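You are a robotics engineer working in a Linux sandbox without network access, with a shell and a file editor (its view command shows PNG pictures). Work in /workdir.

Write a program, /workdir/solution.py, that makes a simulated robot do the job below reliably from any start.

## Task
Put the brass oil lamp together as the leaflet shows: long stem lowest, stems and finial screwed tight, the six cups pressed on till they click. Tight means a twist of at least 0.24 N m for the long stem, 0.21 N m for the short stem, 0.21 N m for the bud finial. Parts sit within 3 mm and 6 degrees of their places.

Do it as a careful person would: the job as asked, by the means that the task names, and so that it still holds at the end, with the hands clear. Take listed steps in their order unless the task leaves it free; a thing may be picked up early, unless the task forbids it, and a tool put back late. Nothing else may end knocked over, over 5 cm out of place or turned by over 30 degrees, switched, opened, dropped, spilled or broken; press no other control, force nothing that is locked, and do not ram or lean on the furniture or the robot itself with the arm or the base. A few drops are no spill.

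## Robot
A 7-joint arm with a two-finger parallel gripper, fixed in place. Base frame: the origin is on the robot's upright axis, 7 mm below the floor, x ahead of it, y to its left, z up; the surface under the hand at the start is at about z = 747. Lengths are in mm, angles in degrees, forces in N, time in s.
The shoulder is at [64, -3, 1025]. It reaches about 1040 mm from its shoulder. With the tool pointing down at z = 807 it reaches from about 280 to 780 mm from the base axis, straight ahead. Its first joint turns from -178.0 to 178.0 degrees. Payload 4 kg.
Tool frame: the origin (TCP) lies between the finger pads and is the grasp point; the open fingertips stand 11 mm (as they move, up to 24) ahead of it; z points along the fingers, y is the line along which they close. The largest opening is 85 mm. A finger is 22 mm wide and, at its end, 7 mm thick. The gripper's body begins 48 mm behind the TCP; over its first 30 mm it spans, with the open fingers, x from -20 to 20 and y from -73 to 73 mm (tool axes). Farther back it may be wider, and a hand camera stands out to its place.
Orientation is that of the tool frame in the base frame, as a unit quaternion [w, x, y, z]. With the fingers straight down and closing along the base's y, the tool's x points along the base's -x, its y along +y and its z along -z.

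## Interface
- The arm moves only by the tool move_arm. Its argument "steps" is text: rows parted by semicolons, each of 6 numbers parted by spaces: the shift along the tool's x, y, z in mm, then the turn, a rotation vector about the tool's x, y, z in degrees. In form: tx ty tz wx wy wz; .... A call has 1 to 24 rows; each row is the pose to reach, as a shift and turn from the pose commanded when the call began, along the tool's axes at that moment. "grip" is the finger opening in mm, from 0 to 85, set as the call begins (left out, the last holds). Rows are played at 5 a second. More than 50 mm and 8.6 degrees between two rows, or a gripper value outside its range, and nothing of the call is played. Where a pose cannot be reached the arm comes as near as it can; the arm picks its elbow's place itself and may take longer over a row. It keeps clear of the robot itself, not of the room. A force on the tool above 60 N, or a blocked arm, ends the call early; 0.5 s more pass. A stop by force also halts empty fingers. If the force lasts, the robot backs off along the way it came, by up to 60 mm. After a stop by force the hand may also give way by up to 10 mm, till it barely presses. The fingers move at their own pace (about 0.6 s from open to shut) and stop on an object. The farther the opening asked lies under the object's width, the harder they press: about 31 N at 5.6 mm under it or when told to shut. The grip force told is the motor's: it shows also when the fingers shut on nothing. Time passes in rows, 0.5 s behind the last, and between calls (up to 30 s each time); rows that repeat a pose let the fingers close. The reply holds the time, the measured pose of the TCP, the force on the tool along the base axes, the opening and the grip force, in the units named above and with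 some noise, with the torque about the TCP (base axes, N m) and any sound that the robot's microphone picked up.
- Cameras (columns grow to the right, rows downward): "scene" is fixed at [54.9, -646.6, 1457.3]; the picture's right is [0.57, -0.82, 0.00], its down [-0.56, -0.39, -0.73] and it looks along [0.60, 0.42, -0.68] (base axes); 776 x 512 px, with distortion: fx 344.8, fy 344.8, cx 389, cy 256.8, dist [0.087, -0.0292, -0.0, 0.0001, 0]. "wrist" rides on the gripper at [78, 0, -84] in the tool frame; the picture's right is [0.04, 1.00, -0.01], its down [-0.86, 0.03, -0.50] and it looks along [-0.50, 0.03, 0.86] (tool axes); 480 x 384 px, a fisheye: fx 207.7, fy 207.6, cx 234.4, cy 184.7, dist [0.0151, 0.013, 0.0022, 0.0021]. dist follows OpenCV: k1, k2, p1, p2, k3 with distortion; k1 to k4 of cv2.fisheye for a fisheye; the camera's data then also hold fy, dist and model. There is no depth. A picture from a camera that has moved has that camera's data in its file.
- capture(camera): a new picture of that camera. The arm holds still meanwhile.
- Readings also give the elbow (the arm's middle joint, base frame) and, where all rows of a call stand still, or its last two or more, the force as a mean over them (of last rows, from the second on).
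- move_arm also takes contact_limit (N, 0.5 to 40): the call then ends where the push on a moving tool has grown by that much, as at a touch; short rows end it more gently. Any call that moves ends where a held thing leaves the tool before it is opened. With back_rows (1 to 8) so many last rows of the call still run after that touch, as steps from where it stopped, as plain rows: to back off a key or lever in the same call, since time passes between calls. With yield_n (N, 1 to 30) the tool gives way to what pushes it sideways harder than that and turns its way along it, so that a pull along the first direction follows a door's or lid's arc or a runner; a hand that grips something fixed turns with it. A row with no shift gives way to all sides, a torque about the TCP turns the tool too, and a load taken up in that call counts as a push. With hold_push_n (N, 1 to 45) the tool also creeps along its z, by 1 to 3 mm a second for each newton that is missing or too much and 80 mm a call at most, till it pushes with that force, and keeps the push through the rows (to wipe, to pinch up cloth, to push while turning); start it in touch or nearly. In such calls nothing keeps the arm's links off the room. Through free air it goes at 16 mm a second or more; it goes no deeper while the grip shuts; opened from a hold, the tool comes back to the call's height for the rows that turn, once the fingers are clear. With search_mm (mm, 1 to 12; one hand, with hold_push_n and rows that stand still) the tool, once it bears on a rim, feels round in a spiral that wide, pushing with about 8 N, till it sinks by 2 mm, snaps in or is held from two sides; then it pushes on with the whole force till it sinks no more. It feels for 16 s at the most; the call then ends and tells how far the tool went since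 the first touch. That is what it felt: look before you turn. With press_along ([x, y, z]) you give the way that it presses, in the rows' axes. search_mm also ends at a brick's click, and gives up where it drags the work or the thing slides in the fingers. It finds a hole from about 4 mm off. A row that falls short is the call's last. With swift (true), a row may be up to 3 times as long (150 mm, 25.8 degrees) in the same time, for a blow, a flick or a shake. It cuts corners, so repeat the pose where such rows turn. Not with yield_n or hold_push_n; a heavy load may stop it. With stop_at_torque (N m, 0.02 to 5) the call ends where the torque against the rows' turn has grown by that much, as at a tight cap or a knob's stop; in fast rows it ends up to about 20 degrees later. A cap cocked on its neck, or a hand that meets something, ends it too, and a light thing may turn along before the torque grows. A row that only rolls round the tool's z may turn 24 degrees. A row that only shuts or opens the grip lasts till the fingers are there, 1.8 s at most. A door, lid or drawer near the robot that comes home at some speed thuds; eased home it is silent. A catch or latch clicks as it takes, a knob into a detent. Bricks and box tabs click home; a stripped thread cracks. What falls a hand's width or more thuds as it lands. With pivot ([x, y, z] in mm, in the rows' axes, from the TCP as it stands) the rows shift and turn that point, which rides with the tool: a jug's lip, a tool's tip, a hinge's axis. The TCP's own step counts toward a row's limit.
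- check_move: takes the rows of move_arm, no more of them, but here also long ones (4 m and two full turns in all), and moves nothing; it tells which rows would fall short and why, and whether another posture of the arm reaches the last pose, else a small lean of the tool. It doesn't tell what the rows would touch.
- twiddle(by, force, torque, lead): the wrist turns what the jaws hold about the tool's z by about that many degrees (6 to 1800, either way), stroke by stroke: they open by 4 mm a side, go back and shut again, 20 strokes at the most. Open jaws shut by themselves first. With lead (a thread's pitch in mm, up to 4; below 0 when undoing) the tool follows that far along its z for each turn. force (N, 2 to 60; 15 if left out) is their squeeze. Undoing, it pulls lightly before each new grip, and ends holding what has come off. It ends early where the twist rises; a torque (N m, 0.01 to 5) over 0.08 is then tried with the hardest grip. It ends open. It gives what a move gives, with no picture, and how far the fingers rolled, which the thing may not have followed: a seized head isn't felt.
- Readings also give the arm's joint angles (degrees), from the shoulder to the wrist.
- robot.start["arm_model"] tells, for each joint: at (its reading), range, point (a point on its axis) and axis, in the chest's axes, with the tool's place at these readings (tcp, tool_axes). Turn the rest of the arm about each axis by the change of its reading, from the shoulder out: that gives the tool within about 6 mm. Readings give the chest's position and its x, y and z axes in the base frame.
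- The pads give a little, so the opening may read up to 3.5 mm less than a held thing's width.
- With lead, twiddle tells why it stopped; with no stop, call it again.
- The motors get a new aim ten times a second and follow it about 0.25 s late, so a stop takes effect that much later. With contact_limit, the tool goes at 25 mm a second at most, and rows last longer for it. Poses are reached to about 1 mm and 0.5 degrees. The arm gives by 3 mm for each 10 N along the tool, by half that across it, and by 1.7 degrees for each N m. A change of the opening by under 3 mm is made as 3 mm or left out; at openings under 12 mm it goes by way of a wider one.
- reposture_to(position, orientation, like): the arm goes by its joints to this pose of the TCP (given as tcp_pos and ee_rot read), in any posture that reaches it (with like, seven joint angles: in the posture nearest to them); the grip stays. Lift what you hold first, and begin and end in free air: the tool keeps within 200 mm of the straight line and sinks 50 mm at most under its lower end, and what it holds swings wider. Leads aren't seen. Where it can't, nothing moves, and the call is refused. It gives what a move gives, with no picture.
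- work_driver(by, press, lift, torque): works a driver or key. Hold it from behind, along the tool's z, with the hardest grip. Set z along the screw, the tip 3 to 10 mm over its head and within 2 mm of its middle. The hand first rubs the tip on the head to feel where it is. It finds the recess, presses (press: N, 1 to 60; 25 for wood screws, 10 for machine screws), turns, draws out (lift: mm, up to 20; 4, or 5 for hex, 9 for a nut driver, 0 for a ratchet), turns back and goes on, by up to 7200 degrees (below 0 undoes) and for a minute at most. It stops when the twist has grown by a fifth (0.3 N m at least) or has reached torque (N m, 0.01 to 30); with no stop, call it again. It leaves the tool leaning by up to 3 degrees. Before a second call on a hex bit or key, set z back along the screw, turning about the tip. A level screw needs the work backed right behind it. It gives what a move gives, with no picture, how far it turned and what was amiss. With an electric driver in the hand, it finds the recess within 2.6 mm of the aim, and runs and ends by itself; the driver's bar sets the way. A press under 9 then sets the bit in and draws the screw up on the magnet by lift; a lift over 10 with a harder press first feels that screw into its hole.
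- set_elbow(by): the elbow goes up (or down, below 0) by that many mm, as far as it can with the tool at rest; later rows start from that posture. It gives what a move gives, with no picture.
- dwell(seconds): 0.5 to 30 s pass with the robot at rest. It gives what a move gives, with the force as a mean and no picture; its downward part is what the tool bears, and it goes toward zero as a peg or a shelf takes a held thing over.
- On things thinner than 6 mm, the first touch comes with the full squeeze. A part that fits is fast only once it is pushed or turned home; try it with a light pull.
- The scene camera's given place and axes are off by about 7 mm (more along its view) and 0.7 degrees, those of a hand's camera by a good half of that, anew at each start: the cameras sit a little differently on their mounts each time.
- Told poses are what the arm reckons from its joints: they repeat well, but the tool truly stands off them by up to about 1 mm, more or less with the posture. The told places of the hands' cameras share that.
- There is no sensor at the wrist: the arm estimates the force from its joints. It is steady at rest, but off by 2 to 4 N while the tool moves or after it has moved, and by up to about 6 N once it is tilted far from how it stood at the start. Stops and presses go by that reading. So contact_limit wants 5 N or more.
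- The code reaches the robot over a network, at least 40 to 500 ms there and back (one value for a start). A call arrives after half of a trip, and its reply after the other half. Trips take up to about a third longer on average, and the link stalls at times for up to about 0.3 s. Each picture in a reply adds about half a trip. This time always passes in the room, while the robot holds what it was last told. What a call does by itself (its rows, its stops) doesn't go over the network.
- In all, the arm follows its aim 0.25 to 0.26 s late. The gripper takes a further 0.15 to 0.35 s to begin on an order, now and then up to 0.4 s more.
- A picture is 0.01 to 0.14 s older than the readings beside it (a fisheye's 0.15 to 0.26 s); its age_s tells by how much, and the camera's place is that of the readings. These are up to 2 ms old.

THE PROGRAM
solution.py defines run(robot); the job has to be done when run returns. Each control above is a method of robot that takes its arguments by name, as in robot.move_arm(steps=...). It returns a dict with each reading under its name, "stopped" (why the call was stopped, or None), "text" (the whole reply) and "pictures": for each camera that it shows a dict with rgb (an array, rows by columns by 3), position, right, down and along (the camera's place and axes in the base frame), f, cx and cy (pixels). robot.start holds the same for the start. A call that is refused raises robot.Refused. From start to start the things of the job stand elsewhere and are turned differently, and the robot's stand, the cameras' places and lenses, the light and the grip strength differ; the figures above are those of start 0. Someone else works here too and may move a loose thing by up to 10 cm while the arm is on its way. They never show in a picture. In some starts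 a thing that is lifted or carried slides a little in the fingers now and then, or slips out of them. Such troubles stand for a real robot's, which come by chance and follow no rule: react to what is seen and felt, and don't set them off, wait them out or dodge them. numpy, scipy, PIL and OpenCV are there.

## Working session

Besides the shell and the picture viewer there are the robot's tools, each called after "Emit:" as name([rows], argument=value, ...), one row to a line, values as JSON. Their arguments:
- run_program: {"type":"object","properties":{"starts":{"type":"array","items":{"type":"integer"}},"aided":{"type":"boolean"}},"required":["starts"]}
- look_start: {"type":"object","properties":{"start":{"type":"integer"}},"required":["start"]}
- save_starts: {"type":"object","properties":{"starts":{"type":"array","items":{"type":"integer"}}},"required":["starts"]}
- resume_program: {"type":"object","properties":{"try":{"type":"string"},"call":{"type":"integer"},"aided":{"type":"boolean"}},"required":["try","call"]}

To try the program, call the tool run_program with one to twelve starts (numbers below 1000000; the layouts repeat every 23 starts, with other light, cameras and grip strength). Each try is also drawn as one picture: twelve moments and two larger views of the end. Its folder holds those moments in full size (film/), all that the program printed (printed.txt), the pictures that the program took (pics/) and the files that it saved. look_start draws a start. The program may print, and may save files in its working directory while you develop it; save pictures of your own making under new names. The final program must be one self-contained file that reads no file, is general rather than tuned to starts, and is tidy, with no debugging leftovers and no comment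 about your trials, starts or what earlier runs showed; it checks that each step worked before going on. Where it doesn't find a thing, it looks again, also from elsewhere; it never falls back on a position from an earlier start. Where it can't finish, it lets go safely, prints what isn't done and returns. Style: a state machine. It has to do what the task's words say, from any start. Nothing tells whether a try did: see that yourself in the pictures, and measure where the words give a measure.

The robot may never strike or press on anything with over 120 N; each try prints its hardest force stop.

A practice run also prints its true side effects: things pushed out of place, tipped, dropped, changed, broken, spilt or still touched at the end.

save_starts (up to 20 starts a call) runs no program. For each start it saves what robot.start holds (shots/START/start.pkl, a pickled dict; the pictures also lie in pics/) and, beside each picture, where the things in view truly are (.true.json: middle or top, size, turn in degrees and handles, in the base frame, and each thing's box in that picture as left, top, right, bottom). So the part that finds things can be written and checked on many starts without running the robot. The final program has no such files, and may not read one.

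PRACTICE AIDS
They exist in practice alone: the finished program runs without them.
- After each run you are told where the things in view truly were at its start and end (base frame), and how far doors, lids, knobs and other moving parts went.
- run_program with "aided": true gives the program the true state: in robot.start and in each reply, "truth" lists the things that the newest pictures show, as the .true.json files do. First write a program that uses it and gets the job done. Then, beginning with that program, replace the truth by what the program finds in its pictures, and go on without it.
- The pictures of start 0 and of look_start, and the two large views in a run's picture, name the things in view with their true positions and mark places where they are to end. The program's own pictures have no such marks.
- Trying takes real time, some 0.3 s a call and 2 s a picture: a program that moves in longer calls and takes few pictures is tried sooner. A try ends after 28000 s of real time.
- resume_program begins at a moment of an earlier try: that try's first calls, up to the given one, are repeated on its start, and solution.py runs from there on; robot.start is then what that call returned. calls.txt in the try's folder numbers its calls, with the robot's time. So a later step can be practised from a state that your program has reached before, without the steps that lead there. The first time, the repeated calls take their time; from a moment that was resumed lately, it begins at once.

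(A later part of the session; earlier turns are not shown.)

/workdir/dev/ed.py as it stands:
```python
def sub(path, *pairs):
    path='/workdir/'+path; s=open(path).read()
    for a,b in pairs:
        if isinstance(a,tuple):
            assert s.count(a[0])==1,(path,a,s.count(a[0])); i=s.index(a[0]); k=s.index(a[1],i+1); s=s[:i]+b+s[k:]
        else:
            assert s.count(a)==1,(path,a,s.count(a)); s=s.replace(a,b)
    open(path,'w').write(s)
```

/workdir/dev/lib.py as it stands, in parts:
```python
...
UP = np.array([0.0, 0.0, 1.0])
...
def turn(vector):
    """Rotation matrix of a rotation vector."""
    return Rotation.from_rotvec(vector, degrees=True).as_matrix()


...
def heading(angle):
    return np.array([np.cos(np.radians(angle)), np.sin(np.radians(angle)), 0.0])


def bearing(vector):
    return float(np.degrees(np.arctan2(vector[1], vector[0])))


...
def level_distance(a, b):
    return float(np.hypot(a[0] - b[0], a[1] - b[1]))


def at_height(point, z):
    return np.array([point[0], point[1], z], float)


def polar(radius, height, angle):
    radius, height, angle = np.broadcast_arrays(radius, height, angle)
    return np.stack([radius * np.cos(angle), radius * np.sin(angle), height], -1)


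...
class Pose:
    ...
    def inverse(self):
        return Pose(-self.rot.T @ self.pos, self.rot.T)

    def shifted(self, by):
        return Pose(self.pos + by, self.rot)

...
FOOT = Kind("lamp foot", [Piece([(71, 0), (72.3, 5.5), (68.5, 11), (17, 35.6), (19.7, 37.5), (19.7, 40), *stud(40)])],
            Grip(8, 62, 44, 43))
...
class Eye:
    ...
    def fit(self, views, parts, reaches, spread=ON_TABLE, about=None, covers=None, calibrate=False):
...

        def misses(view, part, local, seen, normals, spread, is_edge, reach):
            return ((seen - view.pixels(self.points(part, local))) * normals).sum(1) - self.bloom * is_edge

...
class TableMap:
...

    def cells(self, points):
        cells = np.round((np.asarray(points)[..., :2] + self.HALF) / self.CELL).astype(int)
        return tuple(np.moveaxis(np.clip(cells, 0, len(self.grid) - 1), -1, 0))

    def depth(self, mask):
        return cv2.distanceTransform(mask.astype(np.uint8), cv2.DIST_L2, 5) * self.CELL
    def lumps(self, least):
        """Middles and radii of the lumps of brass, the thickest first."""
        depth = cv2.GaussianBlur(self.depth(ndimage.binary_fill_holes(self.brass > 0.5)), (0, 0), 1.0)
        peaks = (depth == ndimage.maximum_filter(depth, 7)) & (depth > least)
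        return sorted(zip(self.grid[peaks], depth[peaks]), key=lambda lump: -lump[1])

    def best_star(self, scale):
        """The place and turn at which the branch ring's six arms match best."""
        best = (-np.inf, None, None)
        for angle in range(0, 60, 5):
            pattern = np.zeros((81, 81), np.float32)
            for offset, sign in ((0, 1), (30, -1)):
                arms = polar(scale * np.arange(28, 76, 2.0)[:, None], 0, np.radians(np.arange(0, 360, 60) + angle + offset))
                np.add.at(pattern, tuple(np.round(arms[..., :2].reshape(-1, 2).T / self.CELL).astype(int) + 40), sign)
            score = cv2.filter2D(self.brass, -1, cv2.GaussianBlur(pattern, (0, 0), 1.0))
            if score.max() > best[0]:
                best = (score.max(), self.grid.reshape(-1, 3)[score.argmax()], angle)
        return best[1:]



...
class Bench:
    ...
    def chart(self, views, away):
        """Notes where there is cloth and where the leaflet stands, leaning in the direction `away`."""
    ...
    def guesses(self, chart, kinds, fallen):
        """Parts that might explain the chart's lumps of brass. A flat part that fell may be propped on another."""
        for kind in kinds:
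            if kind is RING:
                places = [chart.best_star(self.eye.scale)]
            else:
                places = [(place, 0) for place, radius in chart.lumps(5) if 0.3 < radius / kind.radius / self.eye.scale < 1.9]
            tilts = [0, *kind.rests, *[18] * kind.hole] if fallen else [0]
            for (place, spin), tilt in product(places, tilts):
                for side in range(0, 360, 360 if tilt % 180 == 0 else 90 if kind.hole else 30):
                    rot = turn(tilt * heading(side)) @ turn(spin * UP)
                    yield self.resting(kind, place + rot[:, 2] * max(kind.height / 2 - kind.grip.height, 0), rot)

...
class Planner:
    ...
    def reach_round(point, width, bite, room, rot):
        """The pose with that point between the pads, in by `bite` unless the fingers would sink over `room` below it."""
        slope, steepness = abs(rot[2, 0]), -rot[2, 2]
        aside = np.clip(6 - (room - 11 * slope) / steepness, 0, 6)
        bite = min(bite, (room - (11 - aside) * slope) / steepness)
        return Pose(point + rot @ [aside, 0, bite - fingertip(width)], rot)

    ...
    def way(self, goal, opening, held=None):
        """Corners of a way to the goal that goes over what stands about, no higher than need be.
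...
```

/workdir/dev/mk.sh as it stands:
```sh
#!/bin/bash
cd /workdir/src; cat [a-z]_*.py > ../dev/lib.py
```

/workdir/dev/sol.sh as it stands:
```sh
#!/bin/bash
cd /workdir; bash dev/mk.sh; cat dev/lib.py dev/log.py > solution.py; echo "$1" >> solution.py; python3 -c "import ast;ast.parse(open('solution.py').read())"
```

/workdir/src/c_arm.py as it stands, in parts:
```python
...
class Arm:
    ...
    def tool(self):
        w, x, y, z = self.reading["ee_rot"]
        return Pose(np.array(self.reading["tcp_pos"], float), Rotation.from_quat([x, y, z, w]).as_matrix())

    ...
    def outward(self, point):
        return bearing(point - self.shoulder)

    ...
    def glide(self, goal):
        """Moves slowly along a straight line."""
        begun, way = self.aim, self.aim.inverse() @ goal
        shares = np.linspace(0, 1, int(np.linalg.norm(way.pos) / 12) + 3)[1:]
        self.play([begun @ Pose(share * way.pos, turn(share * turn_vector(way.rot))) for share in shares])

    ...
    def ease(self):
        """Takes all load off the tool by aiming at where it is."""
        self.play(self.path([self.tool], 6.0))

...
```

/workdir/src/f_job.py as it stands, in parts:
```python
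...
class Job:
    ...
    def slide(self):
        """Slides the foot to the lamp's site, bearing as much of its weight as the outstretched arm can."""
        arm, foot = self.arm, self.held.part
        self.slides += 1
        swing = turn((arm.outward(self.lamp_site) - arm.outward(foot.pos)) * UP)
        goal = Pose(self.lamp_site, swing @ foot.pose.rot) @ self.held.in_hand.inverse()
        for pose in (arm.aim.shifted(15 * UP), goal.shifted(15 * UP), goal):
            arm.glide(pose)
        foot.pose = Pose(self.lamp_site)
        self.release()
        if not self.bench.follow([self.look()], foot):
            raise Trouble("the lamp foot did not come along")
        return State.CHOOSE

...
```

Emit:
resume_program(try="045_start73", call=51, aided=true)

```text
start 73: the program ran to its end; ended at 102 s after 32 calls; force stops 0; side effects: oil foot is still touched; picture: runs/047_start73/film.png
truly, at the start (base frame, mm): lamp foot middle [608.0, 270.0, 774.0], turned -88.0 degrees; drip pan middle [526.0, 484.0, 748.0], turned -78.0 degrees; branch ring middle [701.0, 483.0, 748.0], turned -67.0 degrees; crown dish middle [463.0, 121.0, 748.0], turned -47.0 degrees; long stem middle [605.0, 667.0, 785.0], turned -87.0 degrees; short stem middle [676.0, -13.0, 777.0], turned -79.0 degrees; bud finial middle [394.0, 558.0, 767.0], turned -89.0 degrees; oil cup middle [419.0, 268.0, 752.0], turned -106.0 degrees; oil cup middle [750.0, 207.0, 752.0], turned -95.0 degrees; oil cup middle [494.0, -52.0, 752.0], turned -131.0 degrees; oil cup middle [606.0, 142.0, 752.0], turned -89.0 degrees; oil cup middle [657.0, 68.0, 752.0], turned -93.0 degrees; oil cup middle [607.0, -18.0, 752.0], turned -94.0 degrees
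truly, at the end (base frame, mm): lamp foot middle [505.0, 215.0, 774.0], turned 6.0 degrees; drip pan middle [526.0, 484.0, 748.0], turned -78.0 degrees; branch ring middle [701.0, 483.0, 748.0], turned -67.0 degrees; crown dish middle [463.0, 121.0, 748.0], turned -47.0 degrees; short stem middle [676.0, -13.0, 777.0], turned -79.0 degrees; bud finial middle [394.0, 558.0, 767.0], turned -89.0 degrees; oil cup middle [331.0, 410.0, 752.0], turned -88.0 degrees; oil cup middle [750.0, 207.0, 752.0], turned -95.0 degrees; oil cup middle [494.0, -52.0, 752.0], turned -131.0 degrees; oil cup middle [606.0, 142.0, 752.0], turned -89.0 degrees; oil cup middle [657.0, 68.0, 752.0], turned -93.0 degrees; oil cup middle [607.0, -18.0, 752.0], turned -94.0 degrees; leaflet middle [923.0, 259.0, 862.0], turned -89.0 degrees
start [611.5  26.5 810.4  -0.1   0.1  -0.3] [ 0.7 -0.1  2. ] [0.41, 0.26, -0.18] 7.5 [([608.0, 270.0, 774.0], 0, -88.0)]
lift [611.5  26.5 810.4  -0.1   0.2  -0.3] [  8.5  -0.3 -18.1] [0.27, -0.13, -0.01] 7.5 [([608.0, 270.0, 774.0], 0, -88.0)]
side [609.9  26.4 811.1   0.6   0.5   0.8] [  4.9  15.8 -16.9] [0.34, 0.21, 0.18] 7.5 [([607.0, 269.0, 774.0], 0, -87.0)]
10 [599.4  26.5 811.3   0.8   0.7   8.1] [  4.3  17.1 -15.4] [0.16, 0.27, 0.08] 7.5 [([596.0, 264.0, 774.0], 0, -77.0)]
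20 [588.   26.4 811.2   0.7   0.6  15.7] [  3.4  16.5 -16.9] [0.19, 0.4, -0.07] 7.5 [([587.0, 259.0, 774.0], 1, -69.0)]
30 [578.2  26.3 811.5   0.7   0.8  23.3] [  3.1  16.1 -17.9] [0.06, 0.24, 0.08] 7.5 [([578.0, 254.0, 774.0], 1, -61.0)]
40 [566.1  26.  810.9   0.1   0.8  31.2] [ -2.4  12.9 -17.6] [0.11, 0.04, 0.1] 7.5 [([569.0, 246.0, 774.0], 0, -51.0)]
50 [559.   25.9 810.7   0.1   0.5  38.6] [  6.5  13.2 -18.5] [-0.04, 0.6, -0.2] 7.5 [([563.0, 242.0, 774.0], 0, -45.0)]
60 [549.4  25.9 810.6   0.3   0.2  46.4] [  3.   12.8 -17.3] [0.2, -0.14, 0.12] 7.5 [([554.0, 237.0, 774.0], 0, -37.0)]
70 [540.8  25.8 810.7   0.6   0.1  54. ] [  5.6  10.9 -14.3] [1.37, -0.25, -0.01] 7.5 [([547.0, 233.0, 774.0], 0, -30.0)]
80 [530.   25.8 810.9   0.5   0.   61.5] [  6.8  11.6 -21.7] [0.17, 0.33, -0.11] 7.5 [([537.0, 229.0, 774.0], 0, -22.0)]
90 [521.1  25.8 810.8   0.6  -0.   69.1] [  9.4  11.9 -21.2] [0.4, 0.39, 0.09] 7.5 [([529.0, 226.0, 774.0], 0, -15.0)]
100 [509.4  25.9 810.8   0.7   0.2  76.9] [  3.4  14.1 -19.3] [0.43, 0.36, 0.01] 7.5 [([517.0, 220.0, 774.0], 0, -4.0)]
110 [498.6  25.8 810.9   0.7   0.1  84.6] [  5.5  12.6 -23.7] [0.38, 0.29, -0.17] 7.5 [([508.0, 216.0, 774.0], 0, 4.0)]
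120 [495.3  25.6 813.2   0.6  -0.7  92.3] [ 13.4  10.8 -21.8] [0.32, 0.19, 0.1] 7.5 [([505.0, 214.0, 775.0], 1, 6.0)]
down [494.7  25.8 811.2  -0.2  -0.3  91.5] [ 6.6 -6.6  1.3] [-0.2, 0.46, 0.07] 7.5 [([505.0, 215.0, 774.0], 0, 6.0)]
```

```bash
cd /workdir; python3 - <<'E'
exec(open('dev/ed.py').read())
sub('src/f_job.py',('''        """Slides the foot to the lamp's site, bearing as much of its weight as the outstretched arm can."""
        arm, foot = self.arm, self.held.part
        self.slides += 1
        swing = turn((arm.outward(self.lamp_site) - arm.outward(foot.pos)) * UP)
        goal = Pose(self.lamp_site, swing @ foot.pose.rot) @ self.held.in_hand.inverse()
        for pose in (arm.aim.shifted(15 * UP), goal.shifted(15 * UP), goal):
            arm.glide(pose)
        foot.pose = Pose(self.lamp_site)
''','''        """Brings the foot toward the lamp's site just over the cloth; one too heavy to lift rolls on its rim."""
        arm, foot, begun = self.arm, self.held.part, self.arm.aim
        self.slides += 1
        direction, length = bearing(self.lamp_site - foot.pos), min(level_distance(self.lamp_site, foot.pos), 190)
        sense = -1 if arm.last_joint > 0 else 1
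        for aside in range(0, 17, 4):
            pull = 13 * UP + aside * heading(direction + 90 * sense)
            arm.glide(begun.shifted(pull))
            if level_distance(arm.tool.pos, begun.pos) > 2.5:
                break
        spin = turn(sense * np.degrees(length / (FOOT.radius * self.eye.scale)) * UP)
        goal = Pose(begun.pos + length * heading(direction), spin @ begun.rot)
        arm.glide(goal.shifted(pull))
        arm.glide(goal)
        arm.ease()
        foot.pose = Pose(at_height(arm.tool.pos, self.eye.table))
'''))
sub('src/c_arm.py',("int(np.linalg.norm(way.pos) / 12) + 3)","int(np.linalg.norm(way.pos) / 9) + 3)"))
E
bash dev/sol.sh "LIMIT=900; NOCUPS=2"
```

```text
(no output)
```

Emit:
run_program(starts=[73,77,70,55], aided=true)

```text
start 73: the program ran to its end; ended at 181 s after 119 calls; force stops 0; side effects: none; picture: runs/048_start73/film.png
truly, at the start (base frame, mm): lamp foot middle [608.0, 270.0, 774.0], turned -88.0 degrees; drip pan middle [526.0, 484.0, 748.0], turned -78.0 degrees; branch ring middle [701.0, 483.0, 748.0], turned -67.0 degrees; crown dish middle [463.0, 121.0, 748.0], turned -47.0 degrees; long stem middle [605.0, 667.0, 785.0], turned -87.0 degrees; short stem middle [676.0, -13.0, 777.0], turned -79.0 degrees; bud finial middle [394.0, 558.0, 767.0], turned -89.0 degrees; oil cup middle [419.0, 268.0, 752.0], turned -106.0 degrees; oil cup middle [750.0, 207.0, 752.0], turned -95.0 degrees; oil cup middle [494.0, -52.0, 752.0], turned -131.0 degrees; oil cup middle [606.0, 142.0, 752.0], turned -89.0 degrees; oil cup middle [657.0, 68.0, 752.0], turned -93.0 degrees; oil cup middle [607.0, -18.0, 752.0], turned -94.0 degrees
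truly, at the end (base frame, mm): lamp foot middle [493.0, 266.0, 774.0], turned 170.0 degrees; drip pan middle [493.0, 266.0, 789.0], turned -91.0 degrees; branch ring middle [701.0, 483.0, 748.0], turned -67.0 degrees; crown dish middle [459.0, 70.0, 748.0], turned -53.0 degrees; long stem middle [605.0, 667.0, 785.0], turned -87.0 degrees; short stem middle [676.0, -13.0, 777.0], turned -79.0 degrees; bud finial middle [394.0, 558.0, 767.0], turned -89.0 degrees; oil cup middle [330.0, 410.0, 752.0], turned -88.0 degrees; oil cup middle [750.0, 207.0, 752.0], turned -95.0 degrees; oil cup middle [494.0, -52.0, 752.0], turned -131.0 degrees; oil cup middle [606.0, 142.0, 752.0], turned -89.0 degrees; oil cup middle [657.0, 68.0, 752.0], turned -93.0 degrees; oil cup middle [607.0, -18.0, 752.0], turned -94.0 degrees
SLIDE: stopped in row 15: the arm was blocked; the commanded pose is now the measured one
Not done: the long stem is not on; the branch ring is not on; the short stem is not on; the crown dish is not on; the bud finial is not on; 6 of the cups are not on

start 77: the program ran to its end; ended at 216 s after 108 calls; force stops 0; side effects: none; picture: runs/048_start77/film.png
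truly, at the start (base frame, mm): lamp foot middle [649.0, 384.0, 780.0], turned -93.0 degrees; drip pan middle [449.0, 619.0, 753.0], turned -66.0 degrees; branch ring middle [629.0, 628.0, 753.0], turned -76.0 degrees; crown dish middle [699.0, 225.0, 753.0], turned -94.0 degrees; long stem middle [326.0, 562.0, 792.0], turned -56.0 degrees; short stem middle [728.0, 127.0, 783.0], turned -116.0 degrees; bud finial middle [413.0, 778.0, 774.0], turned -57.0 degrees; oil cup middle [433.0, 314.0, 758.0], turned -60.0 degrees; oil cup middle [485.0, 262.0, 758.0], turned -59.0 degrees; oil cup middle [430.0, 174.0, 758.0], turned -96.0 degrees; oil cup middle [596.0, 243.0, 758.0], turned -72.0 degrees; oil cup middle [525.0, 121.0, 758.0], turned -111.0 degrees; oil cup middle [704.0, 71.0, 758.0], turned -39.0 degrees
truly, at the end (base frame, mm): lamp foot middle [380.0, 401.0, 780.0], turned -175.0 degrees; drip pan middle [381.0, 401.0, 796.0], turned -75.0 degrees; branch ring middle [629.0, 628.0, 753.0], turned -76.0 degrees; crown dish middle [699.0, 225.0, 753.0], turned -94.0 degrees; long stem middle [326.0, 562.0, 792.0], turned -56.0 degrees; short stem middle [728.0, 127.0, 783.0], turned -116.0 degrees; bud finial middle [413.0, 778.0, 774.0], turned -57.0 degrees; oil cup middle [450.0, 90.0, 758.0], turned -54.0 degrees; oil cup middle [485.0, 262.0, 758.0], turned -59.0 degrees; oil cup middle [430.0, 174.0, 758.0], turned -96.0 degrees; oil cup middle [596.0, 243.0, 758.0], turned -72.0 degrees; oil cup middle [525.0, 121.0, 758.0], turned -111.0 degrees; oil cup middle [704.0, 71.0, 758.0], turned -39.0 degrees
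Not done: the long stem is not on; the branch ring is not on; the short stem is not on; the crown dish is not on; the bud finial is not on; 6 of the cups are not on

start 70: the program ran to its end; ended at 125 s after 77 calls; force stops 0; side effects: none; picture: runs/048_start70/film.png
truly, at the start (base frame, mm): lamp foot middle [614.0, 313.0, 775.0], turned -90.0 degrees; drip pan middle [529.0, 455.0, 750.0], turned -98.0 degrees; branch ring middle [747.0, 504.0, 750.0], turned -80.0 degrees; crown dish middle [697.0, 98.0, 750.0], turned -105.0 degrees; long stem middle [721.0, 36.0, 786.0], turned -127.0 degrees; short stem middle [662.0, 585.0, 778.0], turned -125.0 degrees; bud finial middle [463.0, 556.0, 769.0], turned -71.0 degrees; oil cup middle [476.0, 218.0, 755.0], turned -87.0 degrees; oil cup middle [510.0, 82.0, 755.0], turned -101.0 degrees; oil cup middle [499.0, -38.0, 755.0], turned -91.0 degrees; oil cup middle [600.0, 172.0, 755.0], turned -94.0 degrees; oil cup middle [599.0, 49.0, 755.0], turned -119.0 degrees; oil cup middle [759.0, -44.0, 755.0], turned -50.0 degrees
truly, at the end (base frame, mm): lamp foot middle [481.0, 300.0, 775.0], turned 165.0 degrees; drip pan middle [482.0, 300.0, 790.0], turned -104.0 degrees; branch ring middle [747.0, 504.0, 750.0], turned -80.0 degrees; crown dish middle [697.0, 98.0, 750.0], turned -105.0 degrees; long stem middle [721.0, 36.0, 786.0], turned -127.0 degrees; short stem middle [662.0, 585.0, 778.0], turned -125.0 degrees; bud finial middle [463.0, 556.0, 769.0], turned -71.0 degrees; oil cup middle [680.0, 189.0, 755.0], turned -98.0 degrees; oil cup middle [510.0, 82.0, 755.0], turned -101.0 degrees; oil cup middle [499.0, -38.0, 755.0], turned -91.0 degrees; oil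 cup middle [600.0, 172.0, 755.0], turned -94.0 degrees; oil cup middle [599.0, 49.0, 755.0], turned -119.0 degrees; oil cup middle [759.0, -44.0, 755.0], turned -50.0 degrees
Not done: the long stem is not on; the branch ring is not on; the short stem is not on; the crown dish is not on; the bud finial is not on; 6 of the cups are not on

start 55: the program ran to its end; ended at 163 s after 103 calls; force stops 0; side effects: none; picture: runs/048_start55/film.png
truly, at the start (base frame, mm): lamp foot middle [672.0, 200.0, 765.0], turned -74.0 degrees; drip pan middle [792.0, 392.0, 740.0], turned -77.0 degrees; branch ring middle [502.0, 344.0, 740.0], turned 37.0 degrees; crown dish middle [783.0, 9.0, 740.0], turned -102.0 degrees; long stem middle [699.0, -110.0, 776.0], turned -108.0 degrees; short stem middle [586.0, 492.0, 768.0], turned -91.0 degrees; bud finial middle [768.0, 527.0, 759.0], turned -67.0 degrees; oil cup middle [558.0, 66.0, 745.0], turned -100.0 degrees; oil cup middle [421.0, 48.0, 745.0], turned -66.0 degrees; oil cup middle [521.0, -9.0, 745.0], turned -111.0 degrees; oil cup middle [692.0, 58.0, 745.0], turned -74.0 degrees; oil cup middle [614.0, -9.0, 745.0], turned -74.0 degrees; oil cup middle [670.0, -6.0, 745.0], turned -80.0 degrees
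truly, at the end (base frame, mm): lamp foot middle [550.0, 169.0, 765.0], turned -174.0 degrees; drip pan middle [550.0, 170.0, 780.0], turned -84.0 degrees; branch ring middle [502.0, 344.0, 740.0], turned 37.0 degrees; crown dish middle [783.0, 9.0, 740.0], turned -102.0 degrees; long stem middle [699.0, -110.0, 776.0], turned -108.0 degrees; short stem middle [586.0, 492.0, 768.0], turned -91.0 degrees; bud finial middle [768.0, 527.0, 759.0], turned -67.0 degrees; oil cup middle [569.0, -70.0, 745.0], turned -117.0 degrees; oil cup middle [421.0, 48.0, 745.0], turned -66.0 degrees; oil cup middle [521.0, -9.0, 745.0], turned -111.0 degrees; oil cup middle [692.0, 58.0, 745.0], turned -74.0 degrees; oil cup middle [614.0, -9.0, 745.0], turned -74.0 degrees; oil cup middle [670.0, -6.0, 745.0], turned -80.0 degrees
Not done: the long stem is not on; the branch ring is not on; the short stem is not on; the crown dish is not on; the bud finial is not on; 6 of the cups are not on
```

```bash
cd /workdir; for s in 73 77 55; do echo == $s; grep -E "glide|SLIDE|FIND_FOOT|SURVEY|lamp foot" runs/048_start$s/log.txt | cut -c1-160; done
```

```text
== 73
  44.8 FIND_FOOT [602.6  22.2 880.1  -0.2  -0.  124. ] open 85.0 j3,7 [-30.7, 25.1, 108.8]
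  73.6 == lamp foot False PICK
  76.9    follow #17 lamp foot True moved [0.3 0.4 0. ] sup 1.00 err(tool) [ 0.2  0.5 -1.9] tilt 0
  83.0    glide [ -0.5   0.1 -13.1] [610.8  26.2 810.8   0.1  -0.   -0.2] [  6.3   3.7 -17.8]
  84.0    glide [ -1.   -3.9 -13.1] [610.9  26.2 810.8   0.1   0.2  -0.3] [  3.1  -0.6 -16. ]
  85.0    glide [ -1.6  -7.8 -12.7] [611.   26.2 811.2  -0.2   0.5  -0.4] [  2.1  -4.5 -14.8]
  86.1    glide [ -2.2 -11.7 -12.7] [611.1  26.2 811.2  -0.3   0.7  -0.5] [ -1.4 -10.  -13.2]
  87.1    glide [ -2.8 -15.5 -12.7] [611.2  26.2 811.2  -0.5   1.1  -0.6] [ -4.2 -15.3 -11.9]
  91.2 SLIDE TROUBLE stopped in row 15: the arm was blocked; the commanded pose is now the measured one [502.2 252.2 811.5] open 8.1
 111.3    follow #24 lamp foot False moved [0. 0. 0.] sup 0.00 err(tool) [101.2  28.7  19.6] tilt 0
 111.3    follow #24 lamp foot True moved [ 0.6 -0.4  0. ] sup 0.98 err(tool) [ 0.3  0.4 -1.9] tilt 0
 111.3 SURVEY [400.4  26.3 980.5  -0.1 -12.   -0.1] open 85.0 j3,7 [0.3, -0.1, 0.1]
 111.3 == lamp foot False PICK
 114.0    follow #25 lamp foot True moved [0.7 0.3 0. ] sup 1.00 err(tool) [ 0.7  0.5 -1.9] tilt 0
 120.3    glide [ -0.    0.1 -12.7] [509.3  29.4 811.2  -0.1   0.   -0. ] [  7.3   4.9 -21.9]
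 121.4    glide [ -3.6  -1.1 -12.7] [509.4  29.4 811.2  -0.1   0.4   0. ] [ -1.8   0.9 -23.8]
 122.4    glide [ -7.1  -2.2 -12.6] [509.8  29.4 811.3   0.    0.9   0. ] [ -8.6  -2.4 -20.9]
 123.4    glide [-10.7  -3.3 -12.7] [510.1  29.4 811.2   0.    1.5  -0.1] [-12.1  -4.1 -20.1]
 124.4    glide [-13.1  -3.8 -12. ] [511.6  29.4 811.9   0.2   2.    0. ] [-18.5  -6.2 -14.7]
 126.3    glide [-10.5 -25.   -7.6] [511.9  31.8 816.3  -1.4   3.8 -35.4] [-13.4 -33.3  -6.8]
 127.7    glide [  4.6 -24.3   0.5] [509.6  31.4 811.4  -0.5   1.1 -34.8] [  0.4 -33.9   1.6]
 132.6    follow #27 lamp foot True moved [-2.1  0.   0. ] sup 0.96 err(tool) [-0.3  0.3 -1.9] tilt 0
 132.6 SLIDE [509.8  31.4 853.1  -0.3   1.2 -34.6] open 18.3 j3,7 [10.2, -7.5, -28.3]
 163.5    follow #33 lamp foot True moved [ 0.1 -0.1  0. ] sup 0.83 err(tool) [ 0.3  0.3 -1.9] tilt 0
== 77
  58.4 FIND_FOOT [700.8  29.6 872.3   0.2   0.2 123.3] open 85.0 j3,7 [-15.1, 13.7, 120.1]
  96.2 == lamp foot False PICK
  99.9    follow #17 lamp foot True moved [-0. -0.  0.] sup 0.96 err(tool) [-0.9  0.5 -1.1] tilt 0
 108.8    glide [ 0.2  0.1 -1.9] [702.6  33.1 827.6   0.    0.1   0.2] [ 0.2 -1.  -8.6]
 110.9    glide [-0.  -0.5 -1. ] [704.4  33.3 828.5   0.    0.1  -0.1] [-0.2 -0.9 -9.5]
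 116.6    glide [ 0.8 -0.3  0.4] [ 564.9   44.9  829.9    0.1   -0.1 -151.8] [-0.2 -1.2 -8.9]
 118.1    glide [-0.3 -0.4 -0.4] [ 561.2   44.7  816.1   -0.1   -0.1 -151.6] [-0.6 -0.3 -9.4]
 123.9    follow #19 lamp foot True moved [-0.2 -0.9  0. ] sup 1.00 err(tool) [ 0.7  0.  -1.1] tilt 0
 123.9 SLIDE [ 560.7   44.7  858.8   -0.5   -0.3 -151.6] open 19.2 j3,7 [41.5, -32.6, -128.0]
 123.9 == lamp foot False PICK
 131.7    follow #20 lamp foot True moved [0.4 0.2 0. ] sup 0.96 err(tool) [-0.3  0.4 -1.1] tilt 0
 140.6    glide [ 0.3 -0.3  0.4] [561.3  44.6 829.9   0.1  -0.   -0.2] [ 1.5  0.7 -9.1]
 142.0    glide [ 0.1  0.1 -0.5] [558.4  44.4 829.    0.1  -0.    0. ] [ 1.1  0.4 -9.3]
 145.0    glide [0.4 0.5 0.2] [509.8  51.1 829.7   0.1   0.   52.1] [ 0.2  0.1 -9.2]
 146.6    glide [ 0.4 -0.2  0.1] [512.5  51.4 816.6   0.1  -0.1  51.7] [-0.5 -0.6 -8.2]
 151.5    follow #22 lamp foot True moved [0.1 0.3 0. ] sup 0.98 err(tool) [-0.6  0.4 -1.1] tilt 0
 151.5 SLIDE [512.3  51.3 859.7   0.1  -0.1  51.7] open 19.2 j3,7 [-35.9, 28.4, 29.2]
 193.8    follow #28 lamp foot True moved [-0.  -0.1  0. ] sup 0.84 err(tool) [-0.8 -0.3 -1.1] tilt 0
== 55
  42.9 FIND_FOOT [637.1  14.2 867.5   0.2   0.1 123.8] open 85.0 j3,7 [-28.2, 23.9, 111.6]
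  72.0 == lamp foot False PICK
  75.2    follow #17 lamp foot True moved [ 0.1 -0.2  0. ] sup 0.96 err(tool) [ 0.8 -0.9 -0.7] tilt 0
  82.0    glide [-0.2  0.2 -1.3] [644.9  18.2 812.   -0.1   0.4  -0.1] [ -0.8   1.1 -14. ]
  83.0    glide [-0.1 -0.1 -1.3] [645.2  18.5 812.   -0.1   0.4  -0.5] [ -2.    0.6 -13. ]
  87.6    glide [ 1.1  0.3 -0.6] [ 520.5   19.6  812.7   -0.2    0.1 -101.7] [  1.1   2.  -14.5]
  88.8    glide [ 0.1 -0.6 -0.5] [ 518.9   19.1  799.8   -0.2    0.  -101.2] [  0.6   0.1 -11.3]
  92.4    follow #19 lamp foot True moved [0.3 0.8 0. ] sup 0.98 err(tool) [-1.3 -0.9 -0.7] tilt 0
  92.4 SLIDE [ 518.8   19.1  841.    -0.2    0.  -101.2] open 19.2 j3,7 [38.6, -31.1, -76.1]
 129.5    follow #25 lamp foot True moved [0.3 1.1 0. ] sup 0.92 err(tool) [-2.2 -1.6 -0.7] tilt 0
```

```bash
cd /workdir; python3 - <<'E'
exec(open('dev/ed.py').read())
sub('src/f_job.py',("pull = 13 * UP + aside * heading","pull = (12 + aside / 2) * UP + aside * heading"))
sub('src/b_vision.py',("""                arms = polar(scale * np.arange(28, 76, 2.0)[:, None], 0, np.radians(np.arange(0, 360, 60) + angle + offset))
""","""                bearings = np.radians(np.arange(0, 360, 60) + angle + offset)
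                arms = polar(scale * np.arange(28, 76, 2.0)[:, None], 0, bearings)
"""))
sub('src/d_find.py',("""                places = [(place, 0) for place, radius in chart.lumps(5) if 0.3 < radius / kind.radius / self.eye.scale < 1.9]
""","""                size = kind.radius * self.eye.scale
                places = [(place, 0) for place, radius in chart.lumps(5) if 0.3 * size < radius < 1.9 * size]
"""))
sub('src/e_plan.py',("The pose with that point between the pads, in by `bite` unless the fingers would sink over `room` below it.","The pose with that point between the pads: in by `bite`, but with the tips at most `room` below it."))
E
bash dev/mk.sh; awk 'length>120' dev/lib.py; cat src/a_shapes.py; python3 -m pyflakes dev/lib.py 2>&1 | head
```

```text
"""Assembles the brass oil lamp in the leaflet's order.

foot, drip pan, long stem, branch ring, short stem, crown dish, bud finial, six cups

The parts are found by fitting their outlines to the wrist camera's pictures; the same fit
gives the table's height, the size of the kit and the camera's seat on its bracket.
Lengths are in mm, angles in degrees, forces in N, torques in N m.
"""
import re
from contextlib import suppress
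from dataclasses import dataclass, field
from enum import Enum, auto
from itertools import product

import cv2
import numpy as np
from scipy import ndimage
from scipy.spatial import cKDTree
from scipy.spatial.transform import Rotation

# --------------------------------------------------------------------------- geometry

UP = np.array([0.0, 0.0, 1.0])
AROUND = np.linspace(0.0, 2 * np.pi, 48, endpoint=False)


def turn(vector):
    """Rotation matrix of a rotation vector."""
    return Rotation.from_rotvec(vector, degrees=True).as_matrix()


def turn_vector(matrix):
    return Rotation.from_matrix(matrix).as_rotvec(degrees=True)


def turn_onto(a, b):
    """Rotation vector of the least turn that takes direction a to direction b."""
    axis = np.cross(a, b)
    sine = np.linalg.norm(axis)
    return axis / max(sine, 1e-9) * np.degrees(np.arctan2(sine, np.dot(a, b)))


def heading(angle):
    return np.array([np.cos(np.radians(angle)), np.sin(np.radians(angle)), 0.0])


def bearing(vector):
    return float(np.degrees(np.arctan2(vector[1], vector[0])))


def wrap(angle, period=360.0):
    return (angle + period / 2) % period - period / 2


def level_distance(a, b):
    return float(np.hypot(a[0] - b[0], a[1] - b[1]))


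def at_height(point, z):
    return np.array([point[0], point[1], z], float)


def polar(radius, height, angle):
    radius, height, angle = np.broadcast_arrays(radius, height, angle)
    return np.stack([radius * np.cos(angle), radius * np.sin(angle), height], -1)


def unit(vectors):
    return vectors / (np.linalg.norm(vectors, axis=-1, keepdims=True) + 1e-12)


@dataclass
class Pose:
    pos: np.ndarray
    rot: np.ndarray = field(default_factory=lambda: np.eye(3))

    def __matmul__(self, other):
        return Pose(self.pos + self.rot @ other.pos, self.rot @ other.rot)

    def inverse(self):
        return Pose(-self.rot.T @ self.pos, self.rot.T)

    def shifted(self, by):
        return Pose(self.pos + by, self.rot)

    def to_outer(self, points):
        return np.asarray(points) @ self.rot.T + self.pos

    def to_inner(self, points):
        return (np.asarray(points) - self.pos) @ self.rot


# --------------------------------------------------------------------------- the kit

class Piece:
    """A solid of revolution; its profile is (radius, height) from the bottom up."""

    def __init__(self, profile, pose=None):
        self.profile = np.array([(0, profile[0][1]), *profile, (0, profile[-1][1])], float)
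        self.pose = pose or Pose(np.zeros(3))
        self.hoops = self.pose.to_outer(polar(self.profile[:, :1], self.profile[:, 1:], AROUND))

    def skin(self, spacing=5.0):
        """Points spread over the surface."""
        points = []
        for a, b in zip(self.profile[1:-1], self.profile[2:]):
            for radius, height in np.linspace(a, b, int(np.linalg.norm(b - a) / spacing) + 1, endpoint=False):
                count = max(4, int(2 * np.pi * radius / spacing))
                points.append(polar(radius, height, np.arange(count) * 2 * np.pi / count))
        return self.pose.to_outer(np.concatenate(points))

    def contour(self, eye):
        """Where rays from the eye graze the piece: points, tangents and outward normals."""
        eye = self.pose.to_inner(eye)
        off_axis, side = np.hypot(eye[0], eye[1]), np.arctan2(eye[1], eye[0])
        step = np.diff(self.profile, axis=0)
        length = np.linalg.norm(step, axis=1)
        n_r, n_z = step[:, 1] / length, -step[:, 0] / length
        offset = n_r * self.profile[:-1, 0] + n_z * (self.profile[:-1, 1] - eye[2])
        facing = offset[:, None] < n_r[:, None] * off_axis * np.cos(AROUND - side)
        i, j = np.nonzero(facing[1:] != facing[:-1])
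        points = [polar(*self.profile[i + 1].T, AROUND[j])]
        tangents = [polar(1.0, 0.0, AROUND[j] + np.pi / 2)]
        outward = [polar(n_r[i] + n_r[i + 1], n_z[i] + n_z[i + 1], AROUND[j])]
        for k in np.nonzero(np.abs(offset) < np.abs(n_r) * off_axis)[0]:
            count = int(np.ceil(length[k] / 3))
            along = self.profile[k] + np.tile((np.arange(count) + 0.5) / count, 2)[:, None] * step[k]
            angle = side + np.repeat([-1, 1], count) * np.arccos(offset[k] / n_r[k] / off_axis)
            points.append(polar(*along.T, angle))
            tangents.append(polar(-n_z[k], n_r[k], angle))
            outward.append(polar(n_r[k], n_z[k], angle))
        points, tangents, outward = map(np.concatenate, (points, tangents, outward))
        normals = unit(np.cross(points - eye, tangents))
        normals *= np.sign((normals * outward).sum(1))[:, None]
        return self.pose.to_outer(points), tangents @ self.pose.rot.T, normals @ self.pose.rot.T


@dataclass
class Grip:
    """Where the fingers take a part: its width there, and heights over its underside."""
    width: float
    height: float
    fingertips: float
    floor: float = 2.5


@dataclass(eq=False)
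class Kind:
    """A sort of part at the kit's nominal size."""
    name: str
    pieces: list
    grip: Grip
    upturned_grip: Grip = None
    rests: tuple = ()       # tilts in which it can lie when it is not upright
    hole: bool = False      # slides over a stud
    twist: float = 0.0      # is screwed on, this tight at least
    spokes: bool = False    # its turn about its axis matters
    scallop: float = 0.0    # how far its rim strays from a circle

    def __post_init__(self):
        self.skin = np.concatenate([piece.skin() for piece in self.pieces])
        self.height = max(piece.hoops[..., 2].max() for piece in self.pieces)
        self.radius = np.hypot(self.skin[:, 0], self.skin[:, 1]).max()

    def joined(self, other, pose):
        """The shape of this with the other part put on at that pose."""
        pieces = [Piece(piece.profile[1:-1], pose @ piece.pose) for piece in other.pieces]
        return Kind("lamp", self.pieces + pieces, self.grip, spokes=self.spokes or other.spokes)


STUD_LENGTH, STUD_RADIUS, PITCH = 28.0, 3.7, 1.25
PEG_CIRCLE, PEG_FOOT, PEG_TOP = 66.0, 5.5, 13.5


def branches():
    for angle in range(0, 360, 60):
        out = heading(angle)
        yield Piece([(12, 0), (12, PEG_FOOT), (2.5, PEG_FOOT), (2.5, PEG_TOP)], Pose(PEG_CIRCLE * out))
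        yield Piece([(9.7, 1.5), (9.7, 3.5)], Pose(37 * out))
        yield Piece([(3.2, 12), (3.2, 55)], Pose(2.8 * UP, turn(90 * heading(angle + 90))))


def stud(shoulder):
    return [(STUD_RADIUS, shoulder), (STUD_RADIUS, shoulder + STUD_LENGTH)]


SOCKET = [(14.3, 0), (14.5, 6), (14.4, 11), (12, 15.5)]
FOOT = Kind("lamp foot", [Piece([(71, 0), (72.3, 5.5), (68.5, 11), (17, 35.6), (19.7, 37.5), (19.7, 40), *stud(40)])],
            Grip(8, 62, 44, 43))
PAN = Kind("drip pan", [Piece([(40, 0), (55, 6.8), (55, 8.8), (40, 2.5), (12.5, 2.5), (12.5, 18)])],
           Grip(25, 16, 4.5, 4), hole=True, scallop=1.7)
LONG = Kind("long stem", [Piece([*SOCKET, (9.7, 19.5), (10.6, 21.5), (14.3, 26.3), (16, 32), (16.5, 36), (15, 41.6),
                                 (12, 46.3), (9.5, 51), (14.3, 54), (14.3, 62), *stud(62)])],
            Grip(33, 35, 28), rests=(90,), twist=0.24)
RING = Kind("branch ring", [Piece([(12.5, 0), (12.5, 18)]), *branches()],
            Grip(25, 16, 7, 6.5), hole=True, spokes=True)
SHORT = Kind("short stem", [Piece([*SOCKET, (8, 21), (8, 30), (14.3, 32), (14.3, 45.5), *stud(46)])],
             Grip(28, 38, 26), rests=(90,), twist=0.21)
DISH = Kind("crown dish", [Piece([(15.3, 0), (22, 3), (27.5, 10.8), (27.5, 12.2), (12.5, 12.2), (12.5, 18)])],
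            Grip(55, 11.5, 2.5), Grip(55, 11.5, 19, 19), rests=(180,), hole=True, scallop=1.3)
FINIAL = Kind("bud finial", [Piece([*SOCKET, (6, 19), (9, 21.4), (12.1, 26), (13.1, 30), (11.8, 36), (8.7, 41.3),
                                    (4, 48), (1.3, 56)])],
              Grip(28, 24, 3), rests=(94,), twist=0.21)
CUP = Kind("oil cup", [Piece([(12, 0), (12, 1.6), (7.5, 4.5), (7.5, 9), (14.2, 12.4), (17, 15.4), (19.8, 21.6),
                              (20.6, 25), (20.6, 27)])],
           Grip(41, 24, 12), Grip(24, 1, 10.5, 10.5), rests=(63, 180))
STACK = [PAN, LONG, RING, SHORT, DISH, FINIAL]
CUP_COUNT = 6


@dataclass(eq=False)
class Part:
    """One part; the origin of its pose is the middle of its underside."""
    kind: Kind
    pose: Pose

    @property
    def pos(self):
        return self.pose.pos

    @property
    def tilt(self):
        return float(np.degrees(np.arccos(np.clip(self.pose.rot[2, 2], -1, 1))))

    @property
    def lying(self):
        return 45 < self.tilt < 135

    @property
    def upturned(self):
        return self.tilt >= 135

    @property
    def grip(self):
        return self.kind.upturned_grip if self.upturned else self.kind.grip

    @property
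    def spread(self):
        """The radius of cloth that it takes up."""
        return max(self.kind.radius, self.kind.height / 2 * self.lying)


# --------------------------------------------------------------------------- the hand

def fingertip(opening):
    """How far the fingertips stand ahead of the TCP; they swing on links."""
    return float(np.sqrt(57.15 ** 2 - (opening / 2 - 5.4) ** 2) - 32.5)


def hand_boxes(opening):
    """The hand as boxes in the tool frame, each as its lowest and highest corner."""
    gap, tip = opening / 2, fingertip(opening)
    finger = np.array([[(-11, gap, tip - 8), (11, gap + 7.5, tip)],
                       [(-11, gap, tip - 42), (11, gap + 13, tip - 8)],
                       [(-19, gap + 2, tip - 68), (19, gap + 40, tip - 40)]])
    body = np.array([[(-20, -73, -104), (20, 73, -48)],
                     [(-38, -20, -330), (38, 20, -104)],
                     [(-28, -42, -330), (28, 42, -104)],
                     [(-57, -18, -126), (-34, 18, -87)],
                     [(38, -46, -180), (85, 46, -145)],
                     [(55, -20, -128), (108, 20, -76)]], float)
    return np.concatenate([finger, np.sort(finger * [1, -1, 1], axis=1), body])


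def box_corners(boxes):
    return boxes[:, np.indices((2, 2, 2)).reshape(3, -1).T, [0, 1, 2]]


def hand_clearance(tool, opening, points):
    """Least distance between the hand and the points."""
    points = tool.to_inner(points)
    points = points[(np.abs(points[:, :2]) < 150).all(1)]
    if not len(points):
        return 40.0
    boxes = hand_boxes(opening)
    beyond = np.maximum(boxes[:, None, 0] - points, points - boxes[:, None, 1])
    return float((np.linalg.norm(np.maximum(beyond, 0), axis=2) + np.minimum(beyond.max(2), 0)).min())
python3.13: No module named pyflakes
```

```bash
cd /workdir; python3 - <<'E'
import ast,re,collections
s=open('dev/lib.py').read(); t=ast.parse(s)
names=[n.name for n in ast.walk(t) if isinstance(n,(ast.FunctionDef,ast.ClassDef))]
names+=[n.id for n in ast.walk(t) if isinstance(n,ast.Name) and isinstance(n.ctx,ast.Store)]
names+=[n.attr for n in ast.walk(t) if isinstance(n,ast.Attribute) and isinstance(n.ctx,ast.Store)]
names+=[n.arg for n in ast.walk(t) if isinstance(n,ast.arg)]
print([n for n in set(names) if len(re.findall(r'\b'+n+r'\b',s))<2])
for f in ast.walk(t):
    if isinstance(f,ast.FunctionDef):
        st={n.id for n in ast.walk(f) if isinstance(n,ast.Name) and isinstance(n.ctx,ast.Store)}|{a.arg for a in f.args.args}
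        ld={n.id for n in ast.walk(f) if isinstance(n,ast.Name) and isinstance(n.ctx,ast.Load)}
        if st-ld-{'_','self'}: print(f.name,st-ld-{'_','self'})
for m in set(n.name for c in ast.walk(t) if isinstance(c,ast.ClassDef) for n in c.body if isinstance(n,ast.FunctionDef)):
    if not re.search(r'\.'+m+r'\b',s) and not m.startswith('__') and 'State.'+m.upper() not in s: print('unused method',m)
E
cp dev/lib.py solution.py; tail -5 solution.py
```

```text
['__matmul__', 'pick', 'withdraw', '__post_init__', 'slide', 'screw', 'let_go', 'inspect', 'align', 'recover', 'choose', 'survey', 'regrip']
misses {'reach', 'spread'}
unused method cells
        return State.END


def run(robot):
    Job(robot).run()
```

```bash
cd /workdir; python3 - <<'E'
exec(open('dev/ed.py').read())
sub('src/b_vision.py',("""    def cells(self, points):
        cells = np.round((np.asarray(points)[..., :2] + self.HALF) / self.CELL).astype(int)
        return tuple(np.moveaxis(np.clip(cells, 0, len(self.grid) - 1), -1, 0))

""",""),("def misses(view, part, local, seen, normals, spread, is_edge, reach):","def misses(view, part, local, seen, normals, _spread, is_edge, _reach):"))
E
bash dev/mk.sh; cp dev/lib.py solution.py; python3 -c "import solution"
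```

```text
(no output)
```

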